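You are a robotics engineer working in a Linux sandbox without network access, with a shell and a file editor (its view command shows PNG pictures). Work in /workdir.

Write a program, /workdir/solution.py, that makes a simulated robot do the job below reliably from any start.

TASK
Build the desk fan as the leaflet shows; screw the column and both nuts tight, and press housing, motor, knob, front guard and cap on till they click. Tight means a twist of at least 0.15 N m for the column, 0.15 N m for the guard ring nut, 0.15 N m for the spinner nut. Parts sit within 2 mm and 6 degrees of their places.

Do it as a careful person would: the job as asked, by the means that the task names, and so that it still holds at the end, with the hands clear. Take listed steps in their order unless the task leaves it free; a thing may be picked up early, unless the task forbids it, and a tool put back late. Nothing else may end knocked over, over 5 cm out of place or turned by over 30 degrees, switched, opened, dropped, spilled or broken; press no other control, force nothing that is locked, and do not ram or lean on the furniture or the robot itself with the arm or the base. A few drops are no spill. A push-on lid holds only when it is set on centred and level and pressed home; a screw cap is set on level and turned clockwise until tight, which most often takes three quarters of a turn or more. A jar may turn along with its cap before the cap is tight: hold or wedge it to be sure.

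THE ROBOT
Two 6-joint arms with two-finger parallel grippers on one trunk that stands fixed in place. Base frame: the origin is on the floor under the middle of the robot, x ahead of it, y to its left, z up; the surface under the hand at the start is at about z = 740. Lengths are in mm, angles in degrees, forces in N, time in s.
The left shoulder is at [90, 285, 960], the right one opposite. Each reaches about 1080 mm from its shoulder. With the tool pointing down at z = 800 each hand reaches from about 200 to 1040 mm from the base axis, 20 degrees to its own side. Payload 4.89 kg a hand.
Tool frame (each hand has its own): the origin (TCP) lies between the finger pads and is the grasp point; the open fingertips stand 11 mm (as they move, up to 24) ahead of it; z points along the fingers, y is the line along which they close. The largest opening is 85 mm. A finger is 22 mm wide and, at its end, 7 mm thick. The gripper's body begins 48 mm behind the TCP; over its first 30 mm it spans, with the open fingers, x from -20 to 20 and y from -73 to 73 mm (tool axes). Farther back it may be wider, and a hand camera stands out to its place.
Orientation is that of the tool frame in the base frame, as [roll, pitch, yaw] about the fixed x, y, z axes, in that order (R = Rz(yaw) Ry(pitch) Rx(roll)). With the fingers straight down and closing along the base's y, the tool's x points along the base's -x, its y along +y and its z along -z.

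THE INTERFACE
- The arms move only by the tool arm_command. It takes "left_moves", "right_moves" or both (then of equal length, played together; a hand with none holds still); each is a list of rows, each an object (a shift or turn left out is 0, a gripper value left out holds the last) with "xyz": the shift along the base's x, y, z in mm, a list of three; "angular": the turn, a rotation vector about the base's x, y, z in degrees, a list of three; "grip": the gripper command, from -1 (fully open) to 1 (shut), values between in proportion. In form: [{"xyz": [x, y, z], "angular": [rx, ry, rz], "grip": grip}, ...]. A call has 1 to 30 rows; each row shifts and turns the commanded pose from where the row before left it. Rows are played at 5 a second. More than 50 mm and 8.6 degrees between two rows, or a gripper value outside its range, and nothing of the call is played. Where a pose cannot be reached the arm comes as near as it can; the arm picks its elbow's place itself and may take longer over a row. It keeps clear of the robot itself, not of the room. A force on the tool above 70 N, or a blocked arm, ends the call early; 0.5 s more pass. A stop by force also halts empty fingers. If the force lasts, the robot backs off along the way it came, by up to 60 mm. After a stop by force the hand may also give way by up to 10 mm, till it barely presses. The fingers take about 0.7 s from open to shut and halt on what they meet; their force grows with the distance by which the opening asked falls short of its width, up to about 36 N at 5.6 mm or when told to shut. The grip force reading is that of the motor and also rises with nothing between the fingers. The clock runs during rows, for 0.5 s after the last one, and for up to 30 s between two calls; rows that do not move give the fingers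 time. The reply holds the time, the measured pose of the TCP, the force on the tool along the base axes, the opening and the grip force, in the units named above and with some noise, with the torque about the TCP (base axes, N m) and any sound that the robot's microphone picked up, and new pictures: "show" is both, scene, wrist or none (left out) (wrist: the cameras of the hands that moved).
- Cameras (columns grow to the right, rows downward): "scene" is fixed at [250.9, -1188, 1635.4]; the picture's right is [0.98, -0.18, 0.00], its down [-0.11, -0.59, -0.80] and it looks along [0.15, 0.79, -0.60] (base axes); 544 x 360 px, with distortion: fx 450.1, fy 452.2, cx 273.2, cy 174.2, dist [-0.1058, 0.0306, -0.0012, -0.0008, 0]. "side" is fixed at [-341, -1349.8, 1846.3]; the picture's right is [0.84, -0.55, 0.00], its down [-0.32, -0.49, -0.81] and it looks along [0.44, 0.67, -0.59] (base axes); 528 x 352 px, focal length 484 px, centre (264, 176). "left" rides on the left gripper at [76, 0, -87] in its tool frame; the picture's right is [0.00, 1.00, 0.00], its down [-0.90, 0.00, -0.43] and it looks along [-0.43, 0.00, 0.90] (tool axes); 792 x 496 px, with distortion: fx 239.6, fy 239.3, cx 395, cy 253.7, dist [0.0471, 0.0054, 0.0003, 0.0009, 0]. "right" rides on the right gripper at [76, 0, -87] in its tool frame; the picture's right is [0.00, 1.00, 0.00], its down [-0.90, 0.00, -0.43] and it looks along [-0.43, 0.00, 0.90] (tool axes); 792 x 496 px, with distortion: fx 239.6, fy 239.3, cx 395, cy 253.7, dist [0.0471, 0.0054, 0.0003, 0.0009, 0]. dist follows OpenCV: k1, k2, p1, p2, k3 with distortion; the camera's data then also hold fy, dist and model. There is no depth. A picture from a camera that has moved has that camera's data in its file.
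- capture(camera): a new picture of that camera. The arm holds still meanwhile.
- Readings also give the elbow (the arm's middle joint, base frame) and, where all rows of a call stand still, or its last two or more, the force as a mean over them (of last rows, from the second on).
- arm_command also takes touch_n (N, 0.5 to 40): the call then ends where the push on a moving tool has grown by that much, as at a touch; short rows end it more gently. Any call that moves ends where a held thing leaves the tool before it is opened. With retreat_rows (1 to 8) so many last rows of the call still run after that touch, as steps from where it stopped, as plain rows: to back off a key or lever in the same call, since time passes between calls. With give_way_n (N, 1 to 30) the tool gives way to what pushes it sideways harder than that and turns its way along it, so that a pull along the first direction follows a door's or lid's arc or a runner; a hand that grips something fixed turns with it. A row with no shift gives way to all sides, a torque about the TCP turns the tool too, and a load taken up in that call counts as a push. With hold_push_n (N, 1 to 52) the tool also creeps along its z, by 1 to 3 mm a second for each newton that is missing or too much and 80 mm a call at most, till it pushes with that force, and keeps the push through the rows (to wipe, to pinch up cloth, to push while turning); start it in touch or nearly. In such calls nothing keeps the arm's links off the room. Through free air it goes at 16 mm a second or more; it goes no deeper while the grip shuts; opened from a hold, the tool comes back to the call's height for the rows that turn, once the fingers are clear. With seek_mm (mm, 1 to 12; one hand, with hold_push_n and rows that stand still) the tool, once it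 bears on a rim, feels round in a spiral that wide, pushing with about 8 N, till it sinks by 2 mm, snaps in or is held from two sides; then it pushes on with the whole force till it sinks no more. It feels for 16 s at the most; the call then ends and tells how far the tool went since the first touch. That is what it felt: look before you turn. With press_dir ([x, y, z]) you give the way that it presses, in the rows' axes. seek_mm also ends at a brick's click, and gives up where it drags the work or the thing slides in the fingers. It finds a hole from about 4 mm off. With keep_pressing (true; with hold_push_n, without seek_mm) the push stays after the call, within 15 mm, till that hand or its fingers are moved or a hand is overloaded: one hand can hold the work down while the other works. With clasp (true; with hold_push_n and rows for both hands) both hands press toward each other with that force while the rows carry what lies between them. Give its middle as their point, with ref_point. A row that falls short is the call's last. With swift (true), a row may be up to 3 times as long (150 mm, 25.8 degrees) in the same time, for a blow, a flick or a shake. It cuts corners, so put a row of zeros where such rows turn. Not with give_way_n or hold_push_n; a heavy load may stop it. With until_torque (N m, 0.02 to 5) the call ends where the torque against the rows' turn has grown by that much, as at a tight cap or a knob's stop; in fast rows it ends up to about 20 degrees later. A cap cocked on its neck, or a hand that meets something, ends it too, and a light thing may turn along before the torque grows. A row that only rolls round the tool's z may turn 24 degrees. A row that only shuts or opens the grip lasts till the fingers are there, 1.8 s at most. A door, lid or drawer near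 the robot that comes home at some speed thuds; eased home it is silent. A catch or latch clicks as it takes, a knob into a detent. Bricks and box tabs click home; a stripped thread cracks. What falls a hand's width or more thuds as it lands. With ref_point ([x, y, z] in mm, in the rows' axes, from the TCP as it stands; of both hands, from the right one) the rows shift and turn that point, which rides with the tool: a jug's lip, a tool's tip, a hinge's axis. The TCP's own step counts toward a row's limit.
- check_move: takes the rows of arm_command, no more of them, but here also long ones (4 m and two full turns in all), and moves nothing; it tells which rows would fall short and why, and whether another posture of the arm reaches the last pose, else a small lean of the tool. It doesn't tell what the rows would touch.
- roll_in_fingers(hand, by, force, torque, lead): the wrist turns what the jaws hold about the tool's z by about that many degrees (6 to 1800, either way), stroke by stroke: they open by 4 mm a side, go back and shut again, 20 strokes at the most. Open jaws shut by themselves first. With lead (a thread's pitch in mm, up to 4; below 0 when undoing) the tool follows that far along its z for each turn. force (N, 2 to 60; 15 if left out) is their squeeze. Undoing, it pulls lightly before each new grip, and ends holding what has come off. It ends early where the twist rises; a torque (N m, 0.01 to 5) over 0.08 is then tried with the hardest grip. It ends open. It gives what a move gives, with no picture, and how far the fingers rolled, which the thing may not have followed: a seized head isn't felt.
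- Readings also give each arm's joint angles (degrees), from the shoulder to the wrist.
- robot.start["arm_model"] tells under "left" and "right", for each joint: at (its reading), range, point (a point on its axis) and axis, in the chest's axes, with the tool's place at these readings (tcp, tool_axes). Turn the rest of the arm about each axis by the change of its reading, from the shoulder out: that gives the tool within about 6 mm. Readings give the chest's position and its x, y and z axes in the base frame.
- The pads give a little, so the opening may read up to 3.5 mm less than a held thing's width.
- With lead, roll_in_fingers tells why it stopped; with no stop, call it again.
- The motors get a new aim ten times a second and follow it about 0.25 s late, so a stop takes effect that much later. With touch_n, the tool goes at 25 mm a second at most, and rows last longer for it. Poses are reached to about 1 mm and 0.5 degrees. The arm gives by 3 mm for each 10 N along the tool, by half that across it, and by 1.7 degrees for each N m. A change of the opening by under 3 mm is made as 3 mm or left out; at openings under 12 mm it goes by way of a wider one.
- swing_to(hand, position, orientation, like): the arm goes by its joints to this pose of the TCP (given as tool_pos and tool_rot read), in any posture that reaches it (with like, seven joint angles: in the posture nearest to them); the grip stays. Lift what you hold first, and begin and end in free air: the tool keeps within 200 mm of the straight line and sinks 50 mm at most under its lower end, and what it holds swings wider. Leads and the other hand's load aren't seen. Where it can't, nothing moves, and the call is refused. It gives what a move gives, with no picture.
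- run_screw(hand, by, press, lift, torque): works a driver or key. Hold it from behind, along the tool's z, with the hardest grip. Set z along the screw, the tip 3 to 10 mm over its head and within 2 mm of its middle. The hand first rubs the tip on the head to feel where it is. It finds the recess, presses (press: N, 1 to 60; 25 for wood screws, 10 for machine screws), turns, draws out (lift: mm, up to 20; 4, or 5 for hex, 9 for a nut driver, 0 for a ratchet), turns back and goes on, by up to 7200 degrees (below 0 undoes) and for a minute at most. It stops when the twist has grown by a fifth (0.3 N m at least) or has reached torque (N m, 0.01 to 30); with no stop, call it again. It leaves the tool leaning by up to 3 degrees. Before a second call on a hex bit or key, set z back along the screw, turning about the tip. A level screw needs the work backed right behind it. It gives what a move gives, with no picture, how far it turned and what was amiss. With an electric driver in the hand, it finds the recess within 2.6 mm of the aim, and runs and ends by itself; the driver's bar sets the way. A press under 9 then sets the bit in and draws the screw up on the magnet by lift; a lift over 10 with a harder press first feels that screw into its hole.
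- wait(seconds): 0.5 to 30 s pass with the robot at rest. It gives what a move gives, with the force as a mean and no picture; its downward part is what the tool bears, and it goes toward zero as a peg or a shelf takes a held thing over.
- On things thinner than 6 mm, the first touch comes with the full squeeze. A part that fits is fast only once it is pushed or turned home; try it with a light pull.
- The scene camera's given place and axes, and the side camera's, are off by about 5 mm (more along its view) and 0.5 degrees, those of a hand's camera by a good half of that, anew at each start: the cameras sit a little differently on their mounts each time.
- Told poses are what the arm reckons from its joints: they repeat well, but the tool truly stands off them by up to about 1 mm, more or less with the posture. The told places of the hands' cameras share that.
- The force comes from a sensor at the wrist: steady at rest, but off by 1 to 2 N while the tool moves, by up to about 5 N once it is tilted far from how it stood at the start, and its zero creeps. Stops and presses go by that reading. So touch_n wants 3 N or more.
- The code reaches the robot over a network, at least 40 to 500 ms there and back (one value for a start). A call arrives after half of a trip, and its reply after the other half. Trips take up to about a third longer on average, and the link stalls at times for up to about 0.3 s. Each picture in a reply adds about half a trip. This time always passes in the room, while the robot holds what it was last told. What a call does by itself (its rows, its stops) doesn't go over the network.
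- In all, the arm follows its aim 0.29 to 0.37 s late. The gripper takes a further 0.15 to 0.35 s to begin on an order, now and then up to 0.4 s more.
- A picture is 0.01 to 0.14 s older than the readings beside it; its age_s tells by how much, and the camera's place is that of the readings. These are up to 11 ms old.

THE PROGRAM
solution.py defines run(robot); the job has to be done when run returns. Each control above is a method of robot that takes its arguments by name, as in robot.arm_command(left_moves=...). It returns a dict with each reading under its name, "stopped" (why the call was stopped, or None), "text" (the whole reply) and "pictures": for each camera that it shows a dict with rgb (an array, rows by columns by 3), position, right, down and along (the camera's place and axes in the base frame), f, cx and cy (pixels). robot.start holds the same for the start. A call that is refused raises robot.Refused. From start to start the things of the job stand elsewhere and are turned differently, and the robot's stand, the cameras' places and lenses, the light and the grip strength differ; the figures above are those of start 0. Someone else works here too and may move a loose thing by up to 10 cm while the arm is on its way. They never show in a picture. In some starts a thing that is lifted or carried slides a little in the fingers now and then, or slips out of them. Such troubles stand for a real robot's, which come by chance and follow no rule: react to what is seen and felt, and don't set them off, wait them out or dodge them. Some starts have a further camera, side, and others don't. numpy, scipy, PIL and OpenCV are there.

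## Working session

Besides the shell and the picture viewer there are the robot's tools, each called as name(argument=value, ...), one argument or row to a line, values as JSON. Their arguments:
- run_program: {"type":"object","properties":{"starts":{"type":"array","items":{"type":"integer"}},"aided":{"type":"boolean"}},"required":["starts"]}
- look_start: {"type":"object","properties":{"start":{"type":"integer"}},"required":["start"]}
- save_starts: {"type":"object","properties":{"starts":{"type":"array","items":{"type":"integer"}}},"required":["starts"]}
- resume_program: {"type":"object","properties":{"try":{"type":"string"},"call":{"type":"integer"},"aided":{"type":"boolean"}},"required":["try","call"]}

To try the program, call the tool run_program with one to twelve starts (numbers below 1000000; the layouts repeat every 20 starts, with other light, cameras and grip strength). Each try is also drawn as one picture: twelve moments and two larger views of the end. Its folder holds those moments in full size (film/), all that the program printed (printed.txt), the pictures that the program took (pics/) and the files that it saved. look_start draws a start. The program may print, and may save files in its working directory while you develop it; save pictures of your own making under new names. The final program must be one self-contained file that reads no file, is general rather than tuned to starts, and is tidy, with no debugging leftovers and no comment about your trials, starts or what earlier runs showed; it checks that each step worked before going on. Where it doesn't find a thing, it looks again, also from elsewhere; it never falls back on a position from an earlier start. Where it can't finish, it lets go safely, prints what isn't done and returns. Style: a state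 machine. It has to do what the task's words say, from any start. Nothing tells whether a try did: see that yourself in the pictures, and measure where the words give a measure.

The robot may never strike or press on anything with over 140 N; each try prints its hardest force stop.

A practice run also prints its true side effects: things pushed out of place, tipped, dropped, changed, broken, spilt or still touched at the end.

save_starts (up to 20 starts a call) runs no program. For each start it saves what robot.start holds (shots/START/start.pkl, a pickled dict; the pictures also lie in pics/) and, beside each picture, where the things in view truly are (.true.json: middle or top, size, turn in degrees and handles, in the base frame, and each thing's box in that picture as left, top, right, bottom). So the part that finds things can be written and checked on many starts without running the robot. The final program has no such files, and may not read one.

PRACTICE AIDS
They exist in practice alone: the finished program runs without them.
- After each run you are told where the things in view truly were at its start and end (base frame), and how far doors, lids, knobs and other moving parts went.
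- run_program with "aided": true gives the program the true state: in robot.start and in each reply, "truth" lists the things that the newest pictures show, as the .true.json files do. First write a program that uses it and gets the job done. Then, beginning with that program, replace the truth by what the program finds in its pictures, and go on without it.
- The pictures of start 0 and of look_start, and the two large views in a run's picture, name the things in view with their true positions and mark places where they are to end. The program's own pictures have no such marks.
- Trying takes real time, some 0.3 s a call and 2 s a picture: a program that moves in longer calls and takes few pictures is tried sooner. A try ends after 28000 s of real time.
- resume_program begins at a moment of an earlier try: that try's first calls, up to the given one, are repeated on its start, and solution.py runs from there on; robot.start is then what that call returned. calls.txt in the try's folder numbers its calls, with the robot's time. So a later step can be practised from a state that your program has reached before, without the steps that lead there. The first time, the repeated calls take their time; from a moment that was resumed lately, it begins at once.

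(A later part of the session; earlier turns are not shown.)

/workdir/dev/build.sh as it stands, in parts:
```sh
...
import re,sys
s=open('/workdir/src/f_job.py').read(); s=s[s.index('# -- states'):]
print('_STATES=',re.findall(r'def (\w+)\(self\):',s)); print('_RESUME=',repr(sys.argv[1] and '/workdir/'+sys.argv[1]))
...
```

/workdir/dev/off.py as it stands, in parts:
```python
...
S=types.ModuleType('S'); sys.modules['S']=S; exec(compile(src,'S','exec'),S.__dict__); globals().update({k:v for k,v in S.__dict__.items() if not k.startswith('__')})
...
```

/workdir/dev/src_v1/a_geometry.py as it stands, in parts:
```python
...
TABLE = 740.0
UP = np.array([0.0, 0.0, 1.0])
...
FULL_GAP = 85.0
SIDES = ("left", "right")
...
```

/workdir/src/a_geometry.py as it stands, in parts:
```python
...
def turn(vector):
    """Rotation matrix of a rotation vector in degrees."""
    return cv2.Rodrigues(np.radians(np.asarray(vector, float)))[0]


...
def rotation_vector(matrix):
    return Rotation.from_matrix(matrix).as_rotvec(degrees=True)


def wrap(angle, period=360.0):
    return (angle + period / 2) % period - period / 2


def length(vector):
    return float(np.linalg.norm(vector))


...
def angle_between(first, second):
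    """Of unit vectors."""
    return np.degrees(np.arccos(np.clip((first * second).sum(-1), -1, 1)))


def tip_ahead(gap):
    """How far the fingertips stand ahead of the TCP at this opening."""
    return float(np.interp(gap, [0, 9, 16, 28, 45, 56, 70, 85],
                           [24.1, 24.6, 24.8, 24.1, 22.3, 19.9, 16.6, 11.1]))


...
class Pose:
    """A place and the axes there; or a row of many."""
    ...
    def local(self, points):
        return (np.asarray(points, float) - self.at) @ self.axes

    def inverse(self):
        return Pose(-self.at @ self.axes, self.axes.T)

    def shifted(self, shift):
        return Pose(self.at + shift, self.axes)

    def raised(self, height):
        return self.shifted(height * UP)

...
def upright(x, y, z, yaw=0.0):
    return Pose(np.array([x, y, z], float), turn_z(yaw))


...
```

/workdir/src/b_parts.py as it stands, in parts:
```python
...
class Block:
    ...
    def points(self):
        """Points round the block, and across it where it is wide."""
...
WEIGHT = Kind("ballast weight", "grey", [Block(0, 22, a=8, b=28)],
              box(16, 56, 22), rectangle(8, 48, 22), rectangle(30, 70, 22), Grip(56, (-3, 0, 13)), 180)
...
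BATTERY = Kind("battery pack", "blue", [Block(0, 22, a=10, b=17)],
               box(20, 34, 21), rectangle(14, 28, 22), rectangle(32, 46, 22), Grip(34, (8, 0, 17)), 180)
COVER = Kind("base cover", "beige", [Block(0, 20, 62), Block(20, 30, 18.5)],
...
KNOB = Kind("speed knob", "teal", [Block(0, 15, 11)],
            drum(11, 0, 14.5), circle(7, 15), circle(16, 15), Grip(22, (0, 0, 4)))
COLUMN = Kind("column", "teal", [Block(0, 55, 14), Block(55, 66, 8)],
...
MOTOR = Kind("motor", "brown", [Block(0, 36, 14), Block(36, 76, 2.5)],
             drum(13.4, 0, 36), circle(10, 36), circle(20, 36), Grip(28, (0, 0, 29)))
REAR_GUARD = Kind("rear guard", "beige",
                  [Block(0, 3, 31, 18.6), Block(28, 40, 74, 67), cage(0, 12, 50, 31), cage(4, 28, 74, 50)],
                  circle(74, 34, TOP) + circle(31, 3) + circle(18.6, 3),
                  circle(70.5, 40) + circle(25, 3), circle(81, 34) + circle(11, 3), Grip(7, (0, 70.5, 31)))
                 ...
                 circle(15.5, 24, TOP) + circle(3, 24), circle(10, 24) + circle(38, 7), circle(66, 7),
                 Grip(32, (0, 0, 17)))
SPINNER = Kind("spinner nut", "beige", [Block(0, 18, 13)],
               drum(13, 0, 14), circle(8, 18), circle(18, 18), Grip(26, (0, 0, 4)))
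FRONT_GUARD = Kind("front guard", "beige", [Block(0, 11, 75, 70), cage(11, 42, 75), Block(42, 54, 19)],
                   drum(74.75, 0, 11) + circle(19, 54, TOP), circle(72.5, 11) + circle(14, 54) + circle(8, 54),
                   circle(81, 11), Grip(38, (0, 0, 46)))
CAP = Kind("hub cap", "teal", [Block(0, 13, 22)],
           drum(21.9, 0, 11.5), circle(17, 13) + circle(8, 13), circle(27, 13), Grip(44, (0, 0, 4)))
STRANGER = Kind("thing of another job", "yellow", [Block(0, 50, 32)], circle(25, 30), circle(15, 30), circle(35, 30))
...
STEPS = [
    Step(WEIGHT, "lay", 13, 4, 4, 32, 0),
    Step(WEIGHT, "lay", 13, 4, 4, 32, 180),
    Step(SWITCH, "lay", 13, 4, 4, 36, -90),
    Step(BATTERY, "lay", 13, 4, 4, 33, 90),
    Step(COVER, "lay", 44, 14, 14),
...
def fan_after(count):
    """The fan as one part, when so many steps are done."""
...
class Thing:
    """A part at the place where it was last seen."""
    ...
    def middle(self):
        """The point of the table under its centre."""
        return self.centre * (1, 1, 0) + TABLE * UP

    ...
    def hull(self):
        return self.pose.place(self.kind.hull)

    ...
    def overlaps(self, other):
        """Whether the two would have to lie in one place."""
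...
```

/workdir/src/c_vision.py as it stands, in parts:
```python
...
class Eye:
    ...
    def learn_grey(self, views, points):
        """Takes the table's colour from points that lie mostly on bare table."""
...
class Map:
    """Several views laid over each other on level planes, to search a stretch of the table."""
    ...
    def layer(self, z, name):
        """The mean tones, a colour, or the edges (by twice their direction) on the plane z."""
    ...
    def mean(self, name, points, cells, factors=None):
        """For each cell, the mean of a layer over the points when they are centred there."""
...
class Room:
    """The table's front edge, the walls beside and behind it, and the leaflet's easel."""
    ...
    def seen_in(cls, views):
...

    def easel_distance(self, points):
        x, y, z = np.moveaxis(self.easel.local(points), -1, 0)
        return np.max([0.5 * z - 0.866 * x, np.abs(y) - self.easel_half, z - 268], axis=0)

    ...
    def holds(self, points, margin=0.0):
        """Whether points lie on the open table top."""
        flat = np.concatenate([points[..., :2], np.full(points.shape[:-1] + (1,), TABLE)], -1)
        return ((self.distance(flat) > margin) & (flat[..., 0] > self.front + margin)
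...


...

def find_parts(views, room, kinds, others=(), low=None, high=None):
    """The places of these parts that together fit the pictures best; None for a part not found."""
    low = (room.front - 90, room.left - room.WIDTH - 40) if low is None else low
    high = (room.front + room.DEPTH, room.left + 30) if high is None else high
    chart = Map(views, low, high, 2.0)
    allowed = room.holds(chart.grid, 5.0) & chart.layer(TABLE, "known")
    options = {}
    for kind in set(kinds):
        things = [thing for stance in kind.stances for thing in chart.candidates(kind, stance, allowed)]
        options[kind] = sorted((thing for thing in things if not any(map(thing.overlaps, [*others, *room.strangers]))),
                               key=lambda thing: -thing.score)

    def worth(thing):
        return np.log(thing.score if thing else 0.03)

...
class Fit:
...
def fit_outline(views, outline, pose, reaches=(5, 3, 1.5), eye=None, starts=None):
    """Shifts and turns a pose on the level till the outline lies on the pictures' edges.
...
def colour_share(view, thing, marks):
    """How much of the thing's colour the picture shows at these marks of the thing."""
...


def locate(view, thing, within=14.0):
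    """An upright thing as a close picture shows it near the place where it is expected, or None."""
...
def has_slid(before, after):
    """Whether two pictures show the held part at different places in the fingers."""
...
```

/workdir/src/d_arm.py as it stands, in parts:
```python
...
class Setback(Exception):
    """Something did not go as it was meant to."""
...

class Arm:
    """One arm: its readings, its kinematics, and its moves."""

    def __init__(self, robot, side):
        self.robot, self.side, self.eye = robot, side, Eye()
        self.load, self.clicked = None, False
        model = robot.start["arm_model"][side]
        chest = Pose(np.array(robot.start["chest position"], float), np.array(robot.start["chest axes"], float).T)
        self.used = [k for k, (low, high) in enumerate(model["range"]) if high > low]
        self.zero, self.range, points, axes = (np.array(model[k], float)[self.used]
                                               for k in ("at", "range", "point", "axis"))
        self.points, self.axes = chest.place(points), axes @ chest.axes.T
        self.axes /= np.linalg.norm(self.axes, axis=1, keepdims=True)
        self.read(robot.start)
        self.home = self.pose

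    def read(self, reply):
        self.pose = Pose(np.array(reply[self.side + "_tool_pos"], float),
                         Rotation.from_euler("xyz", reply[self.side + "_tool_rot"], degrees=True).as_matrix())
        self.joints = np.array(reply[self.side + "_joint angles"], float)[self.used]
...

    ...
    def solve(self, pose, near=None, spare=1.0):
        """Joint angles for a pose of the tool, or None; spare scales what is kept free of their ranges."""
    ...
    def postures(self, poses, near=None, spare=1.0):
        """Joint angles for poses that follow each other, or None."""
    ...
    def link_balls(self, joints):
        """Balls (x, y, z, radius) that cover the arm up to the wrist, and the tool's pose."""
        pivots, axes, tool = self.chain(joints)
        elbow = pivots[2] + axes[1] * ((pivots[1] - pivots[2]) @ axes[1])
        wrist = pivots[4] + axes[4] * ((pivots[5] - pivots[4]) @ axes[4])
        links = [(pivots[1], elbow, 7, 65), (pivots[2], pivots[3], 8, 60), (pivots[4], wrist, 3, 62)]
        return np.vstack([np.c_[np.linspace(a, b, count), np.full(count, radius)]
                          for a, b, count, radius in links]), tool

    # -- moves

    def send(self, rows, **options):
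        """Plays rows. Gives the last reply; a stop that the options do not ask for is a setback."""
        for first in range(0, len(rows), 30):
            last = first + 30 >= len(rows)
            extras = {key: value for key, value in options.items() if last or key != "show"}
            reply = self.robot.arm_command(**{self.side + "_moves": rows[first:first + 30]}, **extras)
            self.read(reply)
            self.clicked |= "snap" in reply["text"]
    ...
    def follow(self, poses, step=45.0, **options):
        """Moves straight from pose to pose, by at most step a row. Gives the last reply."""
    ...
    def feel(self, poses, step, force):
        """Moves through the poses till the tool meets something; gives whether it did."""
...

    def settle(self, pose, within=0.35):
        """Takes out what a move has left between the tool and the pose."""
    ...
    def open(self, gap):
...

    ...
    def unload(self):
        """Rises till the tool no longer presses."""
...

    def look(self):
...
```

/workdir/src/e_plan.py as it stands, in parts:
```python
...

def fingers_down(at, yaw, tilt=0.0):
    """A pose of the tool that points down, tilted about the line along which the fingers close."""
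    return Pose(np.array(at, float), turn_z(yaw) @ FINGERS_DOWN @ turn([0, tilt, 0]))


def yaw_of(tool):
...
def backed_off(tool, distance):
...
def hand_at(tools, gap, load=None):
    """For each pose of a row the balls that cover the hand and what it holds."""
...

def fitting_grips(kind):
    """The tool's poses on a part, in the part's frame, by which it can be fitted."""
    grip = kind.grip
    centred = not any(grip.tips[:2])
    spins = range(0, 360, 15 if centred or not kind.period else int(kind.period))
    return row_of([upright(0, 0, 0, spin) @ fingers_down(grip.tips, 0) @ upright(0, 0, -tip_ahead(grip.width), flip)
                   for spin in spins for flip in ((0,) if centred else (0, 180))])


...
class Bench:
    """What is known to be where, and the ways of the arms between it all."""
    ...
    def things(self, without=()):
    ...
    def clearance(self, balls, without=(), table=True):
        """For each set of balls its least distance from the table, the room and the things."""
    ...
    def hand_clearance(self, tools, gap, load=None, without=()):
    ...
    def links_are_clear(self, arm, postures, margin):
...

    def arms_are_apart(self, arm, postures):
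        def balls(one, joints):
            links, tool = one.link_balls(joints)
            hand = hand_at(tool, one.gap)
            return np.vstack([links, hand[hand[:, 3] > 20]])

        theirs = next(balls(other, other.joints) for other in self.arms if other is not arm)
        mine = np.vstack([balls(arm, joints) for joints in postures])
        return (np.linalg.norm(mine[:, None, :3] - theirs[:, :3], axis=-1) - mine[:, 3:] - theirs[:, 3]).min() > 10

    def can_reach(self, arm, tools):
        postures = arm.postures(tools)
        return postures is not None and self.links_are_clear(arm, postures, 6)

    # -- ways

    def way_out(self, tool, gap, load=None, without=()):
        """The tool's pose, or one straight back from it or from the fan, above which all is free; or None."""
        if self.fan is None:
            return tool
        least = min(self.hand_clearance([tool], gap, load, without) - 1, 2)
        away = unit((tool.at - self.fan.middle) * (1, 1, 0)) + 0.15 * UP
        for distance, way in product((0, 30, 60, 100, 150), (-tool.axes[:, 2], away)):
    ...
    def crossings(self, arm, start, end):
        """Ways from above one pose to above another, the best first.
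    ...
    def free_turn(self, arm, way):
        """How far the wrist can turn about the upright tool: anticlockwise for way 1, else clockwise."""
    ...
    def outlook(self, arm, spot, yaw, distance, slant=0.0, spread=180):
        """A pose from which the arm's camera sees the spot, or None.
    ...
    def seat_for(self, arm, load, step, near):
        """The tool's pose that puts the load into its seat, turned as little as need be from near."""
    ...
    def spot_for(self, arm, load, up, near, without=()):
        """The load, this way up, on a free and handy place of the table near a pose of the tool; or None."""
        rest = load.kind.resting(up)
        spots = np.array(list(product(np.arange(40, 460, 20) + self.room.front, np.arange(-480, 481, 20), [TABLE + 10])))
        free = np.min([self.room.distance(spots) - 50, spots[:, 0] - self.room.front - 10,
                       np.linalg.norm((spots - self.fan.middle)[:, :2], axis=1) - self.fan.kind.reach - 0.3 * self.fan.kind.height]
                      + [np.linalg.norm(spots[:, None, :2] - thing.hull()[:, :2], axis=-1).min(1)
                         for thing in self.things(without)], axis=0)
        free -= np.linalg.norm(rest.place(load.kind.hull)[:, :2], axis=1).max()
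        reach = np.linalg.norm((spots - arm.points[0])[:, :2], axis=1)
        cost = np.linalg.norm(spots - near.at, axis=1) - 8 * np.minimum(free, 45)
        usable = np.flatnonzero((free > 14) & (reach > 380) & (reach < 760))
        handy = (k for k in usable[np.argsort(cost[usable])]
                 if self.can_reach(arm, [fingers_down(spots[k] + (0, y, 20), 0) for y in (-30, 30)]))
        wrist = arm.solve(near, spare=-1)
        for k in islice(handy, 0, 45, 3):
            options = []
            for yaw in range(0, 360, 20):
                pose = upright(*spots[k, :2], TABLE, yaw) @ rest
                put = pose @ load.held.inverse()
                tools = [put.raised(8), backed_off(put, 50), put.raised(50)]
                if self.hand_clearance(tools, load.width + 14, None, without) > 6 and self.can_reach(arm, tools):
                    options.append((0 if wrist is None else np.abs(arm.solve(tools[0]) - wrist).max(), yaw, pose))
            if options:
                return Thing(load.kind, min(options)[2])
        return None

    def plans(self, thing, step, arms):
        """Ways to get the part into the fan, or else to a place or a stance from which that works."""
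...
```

```bash
cd /workdir && sed -i 's/Grip(34, (8, 0, 17))/Grip(34, (8, 0, 14.5))/; s/Grip(22, (0, 0, 4))/Grip(22, (0, 0, 3))/; s/Grip(26, (0, 0, 4))/Grip(26, (0, 0, 3))/; s/Grip(44, (0, 0, 4))/Grip(44, (0, 0, 3))/; s/Grip(28, (0, 0, 29))/Grip(28, (0, 0, 28.5))/; s/Grip(32, (0, 0, 17))/Grip(32, (0, 0, 16))/; s/Grip(38, (0, 0, 46))/Grip(38, (0, 0, 45))/' src/b_parts.py
cat > src/f_job.py <<'E'
# ---------------------------------------------------------------- the job

class Job:
    """The state machine. Each state is a method that returns the next one."""

    SETBACKS_A_STEP = 9
    SURVEY = [(440, 340), (580, 340), (720, 340), (720, 110), (580, 110), (440, 110)]
    SURVEY_HEIGHT = 1040.0

    def __init__(self, robot):
        self.robot = robot
        self.arms = [Arm(robot, side) for side in SIDES]
        self.bench = Bench(self.arms)
        self.calibrated = False
        self.fan_seen_by = None
        self.plan = None
        self.gripped = None         # the view of the part when the fingers had closed on it
        self.begin_step(0)

    def begin_step(self, done):
        self.done = done            # steps of the leaflet
        self.setbacks = self.moves_aside = 0
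        self.leads = []             # places where the step's part may be
        self.fixed = False          # whether the part has clicked or is tight

    @property
    def step(self):
        return STEPS[self.done]

    @property
    def seat(self):
        return self.bench.fan.pose @ self.step.seat(self.step.home)

    def run(self):
        state = self.set_up
        while state:
            try:
                state = state()
            except (Setback, self.robot.Refused) as setback:
                print(f"{state.__name__}: {setback}")
                self.setbacks += 1
                state = self.recover if self.setbacks <= self.SETBACKS_A_STEP else self.finish

    # -- helpers

    def arms_for(self, place):
        return sorted(self.arms, key=lambda arm: abs(arm.points[0][1] - place[1]))

    def travel(self, arm, goal, into=()):
        """Goes to the goal by a free way; feelingly where the last stretch leads down in between things."""
        route = self.bench.route(arm, goal, into)
        feelingly = bool(into) and length(route[-3].at - goal.at) > 8
        arm.follow(route[:-2] if feelingly else route)
        if feelingly and arm.feel(route[-2:], 5, 5):
            raise Setback("something is in the way")
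        if length(goal.at - arm.pose.at) > 3 or length(rotation_vector(goal.axes @ arm.pose.axes.T)) > 2:
            arm.settle(goal, 1.0)

    def park(self, arm):
        place = fingers_down((430, np.sign(arm.points[0][1]) * 370, 1200), 0)
        if length(place.at - arm.pose.at) > 10:
            self.travel(arm, place)

    def make_room_for(self, arm):
        for other in self.arms:
            if other is not arm:
                self.park(other)

    def survey(self):
        """Pictures of the whole table from above, by both hands."""
        views = []
        for arm in self.arms:
            self.make_room_for(arm)
            arm.open(FULL_GAP)
            for x, y in self.SURVEY:
                place = fingers_down((x, np.sign(arm.points[0][1]) * y, self.SURVEY_HEIGHT), 0)
                if self.bench.hand_clearance([place], FULL_GAP) > 10:
                    self.travel(arm, place)
                    views.append(arm.look())
        return views

    def take_stock(self, views):
        """Finds the fan and the parts that are still loose."""
        bench, kinds = self.bench, [step.kind for step in STEPS[self.done:]]
        chart = bench.room.chart(views)
        if self.calibrated:
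            fan, = find_parts(chart, bench.room, [bench.fan.kind], near=bench.fan.middle)
            if fan and length(fan.middle - bench.fan.middle) > 6:
                bench.fan = fan
            loose = find_parts(chart, bench.room, kinds, [bench.fan])
        else:
            bench.fan, *loose = find_parts(chart, bench.room, [fan_after(0)] + kinds)
        bench.loose, self.fan_seen_by = [thing for thing in loose if thing], None
        if bench.fan is None:
            raise Setback("the fan's base is not to be seen")

    def look_down(self, arm, thing, yaw, distance=145.0):
        heights = thing.kind.outline.points[:, 2]
        pose = self.bench.outlook(arm, thing.middle + max(heights.mean(), np.percentile(heights, 80)) * UP, yaw, distance)
        if pose is None:
            raise Setback(f"the {arm.side} hand gets no view of the {thing.kind.name}")
        self.travel(arm, pose)
        return arm.look()

    def look_round(self, spot):
        """Views of a spot from all round."""
        first, second = self.arms_for(spot)
        at_work = first.pose.at[2] > 1150 > second.pose.at[2] and abs(spot[1]) < 150
        for arm in (second, first) if at_work else (first, second):
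            arm.open(FULL_GAP)
            bearing = np.degrees(np.arctan2(*(spot - arm.points[0])[1::-1]))
            poses = [self.bench.outlook(arm, spot, bearing + yaw, 205, 27, 40) for yaw in (-140, -70, 0, 70, 140)]
            poses = [pose for pose in poses if pose]
            if len(poses) >= 3:
                self.make_room_for(arm)
                views = []
                for pose in poses[::1 if wrap(yaw_of(arm.pose) - bearing) < 0 else -1]:
                    self.travel(arm, pose)
                    views.append(arm.look())
                return views
        return []

    def examine(self, arm, thing, yaw):
        """The upright thing as the hand's camera sees it from straight above, and that view."""
        misses = 0
        for _ in range(4):
            view = self.look_down(arm, thing, yaw + 100 * misses)
            found = locate(view, thing)
            if found and length(found.middle - thing.middle) < 6:
                return found, view
            thing, misses = found or thing, misses + (found is None)
            if misses == 2:
                break
        raise Setback(f"the {thing.kind.name} is not where it was")

    def first_plan(self, thing, arms):
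        return next(self.bench.plans(thing, self.step, arms), None)

    def height_of_load(self):
        return (self.plan.arm.pose @ self.plan.load.held).at[2] - TABLE

    def is_fast(self, arm):
        """Whether the held part stays in the fan under a light pull."""
        arm.unload()
        pull = -arm.send([{"xyz": [0, 0, 2.2]}, {}, {}, {}])[arm.side + "_force"][2]
        arm.send([{"xyz": [0, 0, -2.2 + max(pull, 0) / 3.2]}])
        return pull > 3

    def set_down(self, arm, aside):
        """Puts the held part on the table."""
        put = aside.pose @ arm.load.held.inverse()
        self.travel(arm, put.raised(12))
        arm.feel([put.raised(-6)], 2.5, 4)
        if arm.pose.at[2] > put.at[2] + 11:
            self.bench.room.strangers.append(Thing(STRANGER, upright(*aside.middle)))
            raise Setback("the place on the table is not free")
        arm.unload()
        arm.open(arm.load.width + 14)
        arm.follow([backed_off(arm.pose, 50)], 20)
        self.leads, self.plan = [aside.centre], None

    # -- states

    def set_up(self):
        """Learns the room, each camera's mount, and where the parts are."""
        self.bench = Bench(self.arms)
        for arm in self.arms:
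            arm.follow([arm.pose.raised(max(self.SURVEY_HEIGHT + 20 - arm.pose.at[2], 0))])
        views = self.survey()
        room = self.bench.room = Room.seen_in(views)
        table = np.array(list(product(np.arange(30, 400, 12) + room.front, range(-450, 450, 12), [TABLE])))
        for arm in self.arms:
            arm.eye.learn_grey([view for view in views if view.eye is arm.eye], table)
        self.take_stock(views)
        for arm in self.arms[::-1]:
            self.calibrate(arm)
        self.take_stock(views)
        self.calibrated = True
        return self.choose

    def calibrate(self, arm):
        """Corrects the camera's mount from views of the base at several turns of the wrist."""
        self.make_room_for(arm)
        fan, views, starts = self.bench.fan, [], []
        bearing = np.degrees(np.arctan2(*(fan.middle - arm.points[0])[1::-1]))
        for yaw, distance in zip(range(-150, 151, 60), (150, 230) * 3):
            view = self.look_down(arm, fan, bearing + yaw, distance)
            found = locate(view, fan, 20)
            if found:
                views.append(view)
                starts.append(found.pose)
        if len(views) < 4:
            raise Setback("the fan's base is not where it was")
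        if fit_outline(views, fan.kind.outline, starts[0], (6, 4, 2, 1.5), eye=arm.eye, starts=starts).support < 0.5:
            arm.eye.mount = np.zeros(6)
            raise Setback("the views of the fan's base do not agree")

    def search(self):
        """Looks the whole table over again."""
        self.take_stock(self.survey())
        bench = self.bench
        self.leads = [thing.centre for thing in bench.loose if thing.kind is self.step.kind] + [self.seat.at]
        return self.study

    def study(self):
        """Looks from all round at a place where the part may be, to learn how it lies."""
        if not self.leads:
            raise Setback(f"the {self.step.kind.name} is not to be found")
        bench, kind, spot = self.bench, self.step.kind, self.leads.pop(0)
        views = self.look_round(spot)
        bench.loose = [thing for thing in bench.loose if thing.kind is not kind or length(thing.centre - spot) > 10]
        thing = find_pose(views, kind, spot, bench.room, bench.things())
        if thing is None:
            return self.study
        bench.loose.insert(0, thing)
        self.leads = [thing.centre] if length(thing.centre - spot) > 50 else []
        return self.study if self.leads else self.choose

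    def choose(self):
        """Picks the next part of the leaflet, and the arm for it."""
        if self.done == len(STEPS):
            return self.finish
        for thing in self.bench.loose:
            if thing.kind is self.step.kind:
                if not thing.stands and not thing.studied:
                    self.leads = [thing.centre]
                    return self.study
                self.plan = self.first_plan(thing, self.arms_for(thing.middle))
                if self.plan and self.moves_aside < 6:
                    return self.inspect if thing.stands else self.pick
        raise Setback(f"no {self.step.kind.name} is in sight and in reach")

    def inspect(self):
        """Measures the fan and the part with the hand that is to join them."""
        arm, thing = self.plan.arm, self.plan.thing
        self.make_room_for(arm)
        arm.open(self.plan.gap)
        if self.fan_seen_by is not arm and not self.plan.aside:
            self.bench.fan, self.fan_seen_by = self.examine(arm, self.bench.fan, yaw_of(self.plan.put))[0], arm
        thing.pose = self.examine(arm, thing, yaw_of(self.plan.pick))[0].pose
        plan = self.first_plan(thing, [arm])
        if plan is None:
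            self.moves_aside += 1
            return self.choose
        self.plan = plan
        return self.pick

    def pick(self):
        plan, arm = self.plan, self.plan.arm
        self.make_room_for(arm)
        if abs(arm.gap - plan.gap) > 2:
            arm.open(plan.gap)
        approach = plan.pick.axes[:, 2]
        depth = ((plan.pick.at - plan.thing.hull()) @ approach).max() + tip_ahead(plan.load.width)
        hover = backed_off(plan.pick, min(depth + 14, 70))
        self.travel(arm, hover, [self.bench.fan] if plan.thing.overlaps(self.bench.fan) else [])
        arm.settle(hover, 0.6)
        if arm.feel([plan.pick], 5, 5):
            arm.follow([backed_off(arm.pose, 2)])
            if length(arm.pose.at - plan.pick.at) > 4.5:
                raise Setback(f"the fingers met something on the way to the {plan.thing.kind.name}")
        arm.shut_on(plan.load)
        slack = arm.pose.local(plan.thing.pose.at) - plan.load.held.at
        plan.load.held = plan.load.held.shifted(slack * (1, 0, 1))
        self.bench.loose.remove(plan.thing)
        if plan.aside:
            return self.move_aside
        self.gripped = arm.look()
        return self.carry

    def move_aside(self):
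        """Stands the part where it can be taken from straight above, or turns it nearer to that."""
        self.moves_aside += 1
        self.set_down(self.plan.arm, self.plan.aside)
        return self.study

    def carry(self):
        """Brings the part over its seat, and checks the hold and the fan's place there."""
        plan, arm, step, fan = self.plan, self.plan.arm, self.step, self.bench.fan
        for fan_checked in (False, True):
            plan.put = self.bench.seat_for(arm, plan.load, step, plan.put)
            if plan.put is None:
                raise Setback(f"the seat of the {step.kind.name} is out of reach")
            self.travel(arm, plan.put.raised(step.entry - step.home + 5), [self.bench.fan])
            view = arm.look()
            if has_slid(self.gripped, view):
                raise Setback(f"the {step.kind.name} has slid in the fingers")
            fit = fit_outline([view], fan.kind.outline, fan.pose)
            if fan_checked or (fit.in_sight > 0.1 and fit.support > 0.5 and length(fit.pose.at - fan.pose.at) < 2.5):
                return self.insert
            found = self.examine(arm, fan, yaw_of(plan.put))[0]
            if length(found.middle - fan.middle) > 1.2:
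                self.bench.fan = found

    def insert(self):
        """Lowers the part into its seat, feeling for the way in where it catches."""
        plan, arm, step = self.plan, self.plan.arm, self.step
        arm.clicked = False
        arm.settle(plan.put.raised(self.height_of_load() - step.home))
        for help_in in ({}, {"seek_mm": 4}, {}, {"seek_mm": 5}, None):
            sink = self.height_of_load() - step.start + (0.5 if step.kind is REAR_GUARD else 3)
            arm.feel([arm.pose.raised(-sink)], 3, 4)
            if self.height_of_load() < step.start + 3:
                return {"lay": self.release, "click": self.press, "screw": self.screw}[step.fixing]
            if help_in and has_slid(self.gripped, arm.look()):
                raise Setback(f"the {step.kind.name} has slid in the fingers")
            if help_in is not None:
                arm.send([{}] * 4, hold_push_n=8, **help_in)
                arm.unload()
        raise Setback(f"the {step.kind.name} does not go into its seat")

    def press(self):
        arm = self.plan.arm
        for force in (18, 28, 38):
            if not arm.clicked:
                arm.send([{}] * 6, hold_push_n=force)
        if not arm.clicked and not self.is_fast(arm):
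            raise Setback(f"the {self.step.kind.name} does not click")
        return self.release

    def wind_back(self):
        """Lets go of the nut, turns the wrist back as far as is free, and grips again."""
        arm, load, grip = self.plan.arm, self.plan.load, self.step.kind.grip
        nut = arm.pose @ load.held
        arm.unload()
        arm.open(load.width + 10)
        arm.send([{"angular": [0, 0, 20]}] * (self.bench.free_turn(arm, 1) // 20) + [{}])
        arm.settle(fingers_down(nut.at + (grip.tips[2] + tip_ahead(grip.width)) * UP, yaw_of(arm.pose)), 0.6)
        arm.shut_on(load)
        load.held = upright(0, 0, arm.pose.at[2] - nut.at[2]) @ Pose(np.zeros(3), load.held.axes)

    def turn_on(self, pace, push, torque):
        """One clockwise stroke; gives whether the twist grew to torque."""
        arm = self.plan.arm
        rows = [{"angular": [0, 0, -pace]}] * min(self.bench.free_turn(arm, -1) // pace, 30)
        return bool(rows and arm.send(rows, hold_push_n=push, until_torque=torque)["stopped"])

    def screw(self):
        """Runs the thread down till it bears."""
        for _ in range(16):
            if self.bench.free_turn(self.plan.arm, -1) < 120:
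                self.wind_back()
            if self.turn_on(10, 8, 0.13) and self.height_of_load() < self.step.home + 2:
                return self.tighten
        raise Setback(f"the {self.step.kind.name} does not run down its thread")

    def tighten(self):
        for torque in (0.24, 0.24, 0.2, 0.2):
            self.wind_back()
            if self.turn_on(4, 14, torque):
                return self.release
        raise Setback(f"the {self.step.kind.name} does not get tight")

    def release(self):
        arm = self.plan.arm
        self.fixed = True
        arm.unload()
        arm.open(arm.load.width + (6 if self.step.kind is WEIGHT else 10))
        arm.follow([arm.pose.raised(30)], 12)
        return self.verify

    def verify(self):
        """Looks whether the fan shows the part in its seat."""
        arm, bench, seated = self.plan.arm, self.bench, Thing(self.step.kind, self.seat)
        bench.loose.append(seated)
        try:
            fan, view = self.examine(arm, Thing(fan_after(self.done + 1), bench.fan.pose), yaw_of(arm.pose))
        finally:
            bench.loose.remove(seated)
        if colour_share(view, seated, seated.kind.filled) < 0.3:
            raise Setback(f"the {seated.kind.name} does not show in its seat")
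        bench.fan, self.fan_seen_by, self.plan = fan, arm, None
        self.begin_step(self.done + 1)
        return self.choose

    def recover(self):
        """Frees the hands, and starts to look for the part."""
        reply = self.robot.wait(seconds=1.5)
        for arm in self.arms:
            arm.read(reply)
        if not self.calibrated:
            return self.set_up
        if self.plan is None:
            return self.search
        plan, arm, bench = self.plan, self.plan.arm, self.bench
        part = plan.thing if plan.thing in bench.loose else Thing(plan.load.kind, arm.pose @ plan.load.held)
        over_fan = length(part.middle - bench.fan.middle) < 75
        in_fan = over_fan and not plan.aside and self.height_of_load() < self.step.entry
        self.fan_seen_by = None
        if arm.load and not (in_fan and self.step.fixing != "lay" and self.is_fast(arm)):
            if in_fan:
                arm.follow([arm.pose.raised(self.step.entry + 8 - self.height_of_load())], 8)
            aside = bench.spot_for(arm, arm.load, plan.aside.pose.axes[2] if plan.aside else UP, arm.pose)
            if aside is None:
                raise Setback(f"there is no place for the {arm.load.kind.name}")
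            self.set_down(arm, aside)
            return self.study
        arm.unload()
        arm.open(max(plan.load.width + 8, arm.gap))
        if arm.pose.at[2] < self.SURVEY_HEIGHT:
            arm.follow([backed_off(arm.pose, 40)], 10)
        self.leads, self.plan = [part.middle + 15 * UP], None
        if length(part.middle - bench.fan.middle) < 130 and self.done > 6:
            self.leads.insert(0 if over_fan else 1, self.seat.at + 15 * UP)
        return self.study

    def finish(self):
        """Takes the hands clear and tells what is not done."""
        for arm in self.arms:
            try:
                self.park(arm)
            except (Setback, self.robot.Refused) as setback:
                print(f"the {arm.side} hand stays where it is: {setback}")
        missing = [step.kind.name for step in STEPS[self.done:]]
        print("not fitted: " + ", ".join(missing) if missing else "the fan is built")


def run(robot):
    Job(robot).run()


E
python3 - <<'E'
p='/workdir/src/c_vision.py'; s=open(p).read()
a=s.index('def find_parts('); b=s.index('    options = {}')
s=s[:a]+'''def find_parts(chart, room, kinds, others=(), near=None):
    """The places of these parts that together fit the chart best; None for a part not found."""
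    allowed = room.holds(chart.grid, 5.0) & chart.layer(TABLE, "known")
    if near is not None:
        allowed &= np.linalg.norm(chart.grid - near[:2], axis=-1) < 110
'''+s[b:]
s=s.replace('''    def easel_distance(self, points):''','''    def chart(self, views):
        return Map(views, (self.front - 90, self.left - self.WIDTH - 40), (self.front + self.DEPTH, self.left + 30), 2.0)

    def easel_distance(self, points):''')
open(p,'w').write(s)
E
cat > dev/kin.py <<'E'
# kinematic dry run of the planner over the layouts
import os; os.environ['OMP_NUM_THREADS']='1'; os.environ['OPENBLAS_NUM_THREADS']='1'
from off import *
from multiprocessing import Pool
import traceback
cv2.setNumThreads(1)
class R:
    Refused=type('Refused',(Exception,),{})
def found(k):
    f=f'/tmp/found{k}.pkl'
    if not os.path.exists(f):
        eyes,V,room=survey(k); F=find_parts(room.chart(V),room,KINDS); pickle.dump((room.front,room.left,room.easel,[s.pose for s in room.strangers],[t.pose for t in F]),open(f,'wb'))
    a,b,c,d,F=pickle.load(open(f,'rb')); return Room(a,b,c,220.,[Thing(STRANGER,p) for p in d]),[Thing(kd,p) for kd,p in zip(KINDS,F)]
def send(self,rows,**o):
    J=self.job
    for r in rows:
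        if 'grip' in r: self.gap=(1-r['grip'])*42.5
        p=Pose(self.pose.at+r.get('xyz',0),turn(r.get('angular',[0,0,0]))@self.pose.axes)
        if length(r.get('xyz',[0]))>50 or length(r.get('angular',[0]))>8.6: J.o+=' ROW!'
        j=self.solve(p,spare=-1)
        if j is None or abs(j-self.joints).max()>90: J.o+=' IK!'
        else: self.joints=j
        if self.load:
            J.tl+=0.2*(1.5 if 'touch_n' in o else 1); h=(p@self.load.held).place(self.load.kind.hull)[:,2].min()-TABLE
            if length((p.at-J.bench.fan.middle)[:2])>60+J.step.kind.reach: J.hs.append(h)
        if J.chk and J.bench.room:
            c=J.bench.clearance(hand_at(p,self.gap,self.load),J.chk[1:],False)
            if c<-1 and not J.hit: J.hit=1; J.o+=f' HIT{c:.0f}'
        self.pose=p
    J.t+=0.2*len(rows)+0.8
    return dict(stopped=None)
Arm.send=send; Arm.look=lambda s:None
def shut_on(s,load): s.gap=load.width; s.load=load
Arm.shut_on=shut_on
S.has_slid=lambda a,b:False; S.locate=lambda v,t,*a:Thing(t.kind,t.pose); S.colour_share=lambda *a:1
S.fit_outline=lambda v,o,p,*a,**k:Fit(p,1,1)
class J(Job):
    def travel(s,arm,goal,into=()):
        s.chk=[1,*into]; t=time.time(); Job.travel(s,arm,goal,into); s.chk=None; s.hit=0; s.slow=max(s.slow,time.time()-t)
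    def study(s):
        spot=s.leads.pop(0); th=s.truth if s.truth else min([t for t in s.bench.loose if t.kind is s.step.kind],key=lambda t:length(t.centre-spot)); s.truth=None
        if th not in s.bench.loose: s.bench.loose.insert(0,th)
        s.o+=f'v{len(s.look_round(spot))}'; th.studied=True; return s.choose
    def pick(s):
        p=s.plan; tl=angle_between(-p.pick.axes[:,2],UP); s.o+=p.arm.side[0].upper()+(f'{tl:.0f}' if tl>1 else '')+('>' if p.aside else ''); s.truth=p.aside; return Job.pick(s)
    def insert(s):
        s.plan.arm.follow([s.plan.put]); return s.release
    def first_plan(s,*a):
        t=time.time(); p=Job.first_plan(s,*a); s.slowp=max(s.slowp,time.time()-t); return p
    def verify(s): r=Job.verify(s); s.o+=' '; return r
def make(k):
    r=R(); r.start=pickle.load(open(f'/workdir/shots/{k}/start.pkl','rb')); j=J(r); j.o=f'{k}: '; j.t=j.tl=j.hit=j.slow=j.slowp=0; j.hs=[]; j.chk=j.truth=None
    for a in j.arms: a.job=j
    j.survey(); j.bench.room,F=found(k); j.bench.fan=F[0]; j.bench.loose=F[1:]; j.calibrated=True; return j
def one(k):
    j=make(k); t0=time.time(); st=j.choose
    try:
        for a in j.arms[::-1]: j.calibrate(a)
        while st!=j.finish: st=st()
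        j.survey()
    except Setback as e: j.o+=f' !! {st.__name__} step {j.done}: {e}'
    hs=np.array(j.hs+[0]); return j.o+f'| t{j.t:.0f} load{j.tl:.0f} off-fan {len(hs)*.2:.0f}s >30:{(hs>30).sum()*.2:.0f} >70:{(hs>70).sum()*.2:.0f} cpu{time.time()-t0:.0f} {j.slow:.1f} {j.slowp:.1f}'
if __name__=='__main__':
  with Pool(2) as p:
    for o in p.imap(one,[int(a) for a in sys.argv[1:]] or range(20)): print(o,flush=True)
E
rm -f /tmp/found*.pkl; cd dev && timeout 570 python3 kin.py 0 1 2 3
```

```text
0: R R>v5L L L L L v5R45> !! pick step 6: the right hand has no free way| t268 load38 off-fan 18s >30:3 >70:0 cpu9 0.1 1.2
1: R L L L L L14>v5L L R R L R R R R R14>v5R | t477 load79 off-fan 38s >30:12 >70:7 cpu19 0.3 2.0
2: L L L L L L v5L45>v5L R R L R R R R R14>v5R | t507 load81 off-fan 41s >30:15 >70:9 cpu17 0.2 1.6
3: L L14>v5L L L L R v5R40>v5L R R L R R R R L14>v5L | t579 load86 off-fan 46s >30:12 >70:7 cpu20 0.2 2.1
```

```bash
cd /workdir/dev && cat > kd.py <<'E'
from kin import *
import collections
_route=Bench.route
def route(B,arm,goal,into=()):
    try: return _route(B,arm,goal,into)
    except Setback:
        start=B.way_out(arm.pose,arm.gap,arm.load); end=B.way_out(goal,arm.gap,arm.load,into)
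        print('from',arm.side,arm.pose.at.round(),arm.joints.round(),'to',goal.at.round(),arm.solve(goal,spare=-1).round(),'outs',start and (start.at-arm.pose.at).round(),end and (end.at-goal.at).round(),'fan',B.fan.middle.round())
        start=start or arm.pose; end=end or goal; C=collections.Counter()
        for cr in B.crossings(arm,start,end):
            P=arm.postures([*cr,end,goal],arm.joints,0.2)
            if not P:
                j=arm.joints
                for i,p in enumerate([*cr,end,goal]):
                    j2=arm.solve(p,j,0.2)
                    if j2 is None or abs(j2-j)[5]>180: break
                    j=j2
                j3=arm.solve(p,j,-3); C[f'ik {i}/{len(cr)} {p.at.round()} {j3 if j3 is None else j3.round()}']+=1; continue
            C[(int(B.clearance(np.vstack([arm.link_balls(j)[0] for j in P]))),int(B.hand_clearance(cr,arm.gap,arm.load)),bool(B.arms_are_apart(arm,P)),bool(B.arms_are_apart(arm,P[-1:])))]+=1
        print(C.most_common(5)); raise
Bench.route=route
for a in sys.argv[1:]: print(one(int(a)))
E
python3 kd.py 0; timeout 500 python3 kin.py 4 5 6 7 8 9 10 11 12 13 14 15 16 17 18 19
```

```text
from right [ 430. -370. 1200.] [-13. -19.  97.  78.  90. -13.] to [267. 396. 788.] [ 78.  67.  48. 114. 135.  92.] outs [0. 0. 0.] [0. 0. 0.] fan [452. -34. 740.]
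[((87, 114, False, False), 43), ((87, 86, False, False), 16), ((87, 59, False, False), 3), ((87, 45, False, False), 1), ('ik 18/23 [ 425.  353. 1068.] None', 1)]
0: R R>v5L L L L L v5R45> !! pick step 6: the right hand has no free way| t268 load38 off-fan 18s >30:3 >70:0 cpu10 0.1 1.0
4: L L L L L R v5L45>v5L R R L R R R R R14>v5R | t505 load77 off-fan 38s >30:13 >70:6 cpu17 0.2 1.8
5: L L R L L R v5L>v5L>v5L>v5L>v5L>v5L>v5 !! choose step 6: no column is in sight and in reach| t390 load41 off-fan 21s >30:2 >70:0 cpu18 0.1 1.3
6: L R L L L R L R R L R R R R  !! inspect step 14: the right hand has no free way| t423 load64 off-fan 27s >30:14 >70:6 cpu13 0.2 2.0
7: L L L L14>v5L L L v5L45>v5L R R L R R R R R | t524 load87 off-fan 49s >30:15 >70:7 cpu14 0.2 0.8
8: L L L L>v5L L L L L R L R R R R R27>v5R | t480 load72 off-fan 34s >30:13 >70:9 cpu17 0.2 1.9
9: L R L L L R14>v5R v5L45>v5L R v5R45>v5R L R R R R R | t569 load86 off-fan 45s >30:10 >70:6 cpu19 0.2 1.6
10: L14>v5L L L L L L v5L45>v5L R R L R R R R  !! inspect step 14: the right hand has no free way| t443 load74 off-fan 37s >30:13 >70:6 cpu15 0.1 1.8
11: R L14>v5L L L L L L R R L R R R R R14>v5R | t523 load84 off-fan 39s >30:14 >70:7 cpu18 0.2 1.8
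12: L L L L L R L R R L R R R R R | t436 load72 off-fan 31s >30:11 >70:6 cpu11 0.2 0.1
13: L14>v5L L14>v5L L R L R L R R L R R R R R | t538 load75 off-fan 39s >30:12 >70:7 cpu15 0.2 0.5
14: L L L L L L v5L45>v5L R R L R R R R L14>v5L | t507 load83 off-fan 46s >30:17 >70:9 cpu17 0.2 1.3
15: L L R L L L v5R45> !! pick step 6: the right hand has no free way| t242 load30 off-fan 9s >30:2 >70:0 cpu8 0.2 1.0
16: L L L L L L v5L45>v5L R R L R R R R L | t449 load71 off-fan 38s >30:12 >70:8 cpu13 0.2 0.9
17: L R L L L L L R R L R R R R R14>v5R | t496 load80 off-fan 40s >30:11 >70:6 cpu16 0.3 1.9
18: L L L14>v5L L L R v5L>v5L>v5L>v5L>v5L>v5L>v5 !! choose step 6: no column is in sight and in reach| t429 load56 off-fan 27s >30:7 >70:0 cpu17 0.1 1.0
19: R L L L L R v5L38>v5L R v5R45>v5R L R R R R R | t570 load86 off-fan 46s >30:9 >70:6 cpu15 0.2 0.9
```

```bash
cd /workdir && python3 - <<'E'
p='/workdir/src/e_plan.py'; s=open(p).read()
a=s.index('    def arms_are_apart('); b=s.index('    # -- ways')
s=s[:a]+'''    def arms_are_apart(self, arm, postures, parked=False):
        """Whether the arm keeps clear of the other one where that is now, or else where it parks."""
        other = next(other for other in self.arms if other is not arm)
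        theirs = other.all_balls(other.parked if parked else other.joints)
        mine = np.vstack([arm.all_balls(joints) for joints in postures])
        gaps = np.linalg.norm(mine[:, None, :3] - theirs[:, :3], axis=-1) - mine[:, 3:] - theirs[:, 3]
        return gaps.min() > (25 if parked else 10)

    def can_reach(self, arm, tools):
        postures = arm.postures(tools)
        return bool(postures) and self.links_are_clear(arm, postures, 6) and self.arms_are_apart(arm, postures, True)

'''+s[b:]
s=s.replace('''                tools = [put.raised(8), backed_off(put, 50), put.raised(50)]
                if self.hand_clearance(tools, load.width + 14, None, without) > 6 and self.can_reach(arm, tools):
''','''                tools = [put.raised(8), backed_off(put, 50), put.raised(50)]
                top = np.degrees(np.arctan2(*pose.axes[1::-1, 2]))
                righting = [fingers_down(put.at, top + flip, tilt) for flip, tilt in ((0, -45), (180, 45))]
                if (self.hand_clearance(tools, load.width + 14, None, without) > 6 and self.can_reach(arm, tools)
                        and (abs(up[2]) > 0.5 or any(self.can_reach(arm, [tool, backed_off(tool, 50)]) for tool in righting))):
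''')
open(p,'w').write(s)
p='/workdir/src/d_arm.py'; s=open(p).read()
s=s.replace('''        self.home = self.pose
''','''        self.home = self.pose
        self.outward = np.sign(self.points[0][1])
        self.park = fingers_down((430, 370 * self.outward, 1200), 0)
        self.parked = self.solve(self.park, spare=-1)
''')
s=s.replace('''    # -- moves
''','''    def all_balls(self, joints):
        """The same with the hand's body."""
        links, tool = self.link_balls(joints)
        hand = hand_at(tool, FULL_GAP)
        return np.vstack([links, hand[hand[:, 3] > 20]])

    # -- moves
''')
e=open('/workdir/src/e_plan.py').read()
a=e.index('def fingers_down('); b=e.index('def fitting_grips(')
blk=e[a:b]; e=e[:a]+e[b:]; open('/workdir/src/e_plan.py','w').write(e)
s=s.replace('class Arm:',blk+'class Arm:')
open(p,'w').write(s)
p='/workdir/src/f_job.py'; s=open(p).read()
s=s.replace('''        place = fingers_down((430, np.sign(arm.points[0][1]) * 370, 1200), 0)
        if length(place.at - arm.pose.at) > 10:
            self.travel(arm, place)''','''        if length(arm.park.at - arm.pose.at) > 10:
            self.travel(arm, arm.park)''').replace("np.sign(arm.points[0][1]) * y","arm.outward * y")
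open(p,'w').write(s)
E
cd dev; python3 - <<'E'
from off import *
t=fingers_down((0,0,0),0,-45); print(t.axes.round(2))
E
python3 kd.py 0 15 5 18 6 10
```

```text
[[-0.71  0.    0.71]
 [ 0.    1.    0.  ]
 [-0.71  0.   -0.71]]
0: R R>v5L L L L L v5L14>v5R40>v5L R L L R R v5R54>v5R R R27>v5R | t647 load95 off-fan 56s >30:14 >70:9 cpu22 0.2 1.6
15: L L R L L L v5L47>v5L R R L R R L R R14>v5R | t534 load78 off-fan 39s >30:12 >70:7 cpu18 0.2 1.9
5: L L R L L R v5L>v5L>v5L>v5L>v5L>v5L>v5 !! choose step 6: no column is in sight and in reach| t390 load41 off-fan 21s >30:2 >70:0 cpu17 0.1 1.4
18: L L L14>v5L L L R v5L>v5L>v5L>v5L>v5L>v5L>v5 !! choose step 6: no column is in sight and in reach| t429 load56 off-fan 27s >30:7 >70:0 cpu17 0.2 1.0
from right [ 713.   49. 1030.] [ 26.  45.  43.  88.  90. -66.] to [883. -41. 810.] [ 16.  73.  22.  95.  90. -34.] outs [0. 0. 0.] [0. 0. 0.] fan [716. -27. 740.]
[('ik 6/7 [883. -41. 955.] None', 8), ('ik 5/7 [855. -26. 991.] None', 3), ('ik 3/7 [814.  35. 991.] None', 3), ('ik 4/7 [847.  17. 991.] None', 2), ('ik 5/7 [855. -18. 991.] None', 2)]
6: L R L L L R L R R L R R R R  !! inspect step 14: the right hand has no free way| t423 load64 off-fan 27s >30:14 >70:6 cpu13 0.2 1.9
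from right [ 694.   68. 1030.] [ 28.  44.  45.  89.  90. -64.] to [845.  28. 810.] [ 21.  72.  24.  96.  90. -64.] outs [0. 0. 0.] [0. 0. 0.] fan [696.  -8. 740.]
[('ik 5/6 [845.  28. 991.] None', 5), ('ik 6/7 [845.  28. 991.] None', 3), ('ik 4/5 [845.  28. 991.] None', 2), ('ik 3/6 [792.  71. 991.] None', 2), ('ik 9/10 [845.  28. 991.] None', 2)]
10: L14>v5L L L L L L v5L45>v5L R R L R R R R  !! inspect step 14: the right hand has no free way| t443 load74 off-fan 37s >30:13 >70:6 cpu15 0.1 1.5
```

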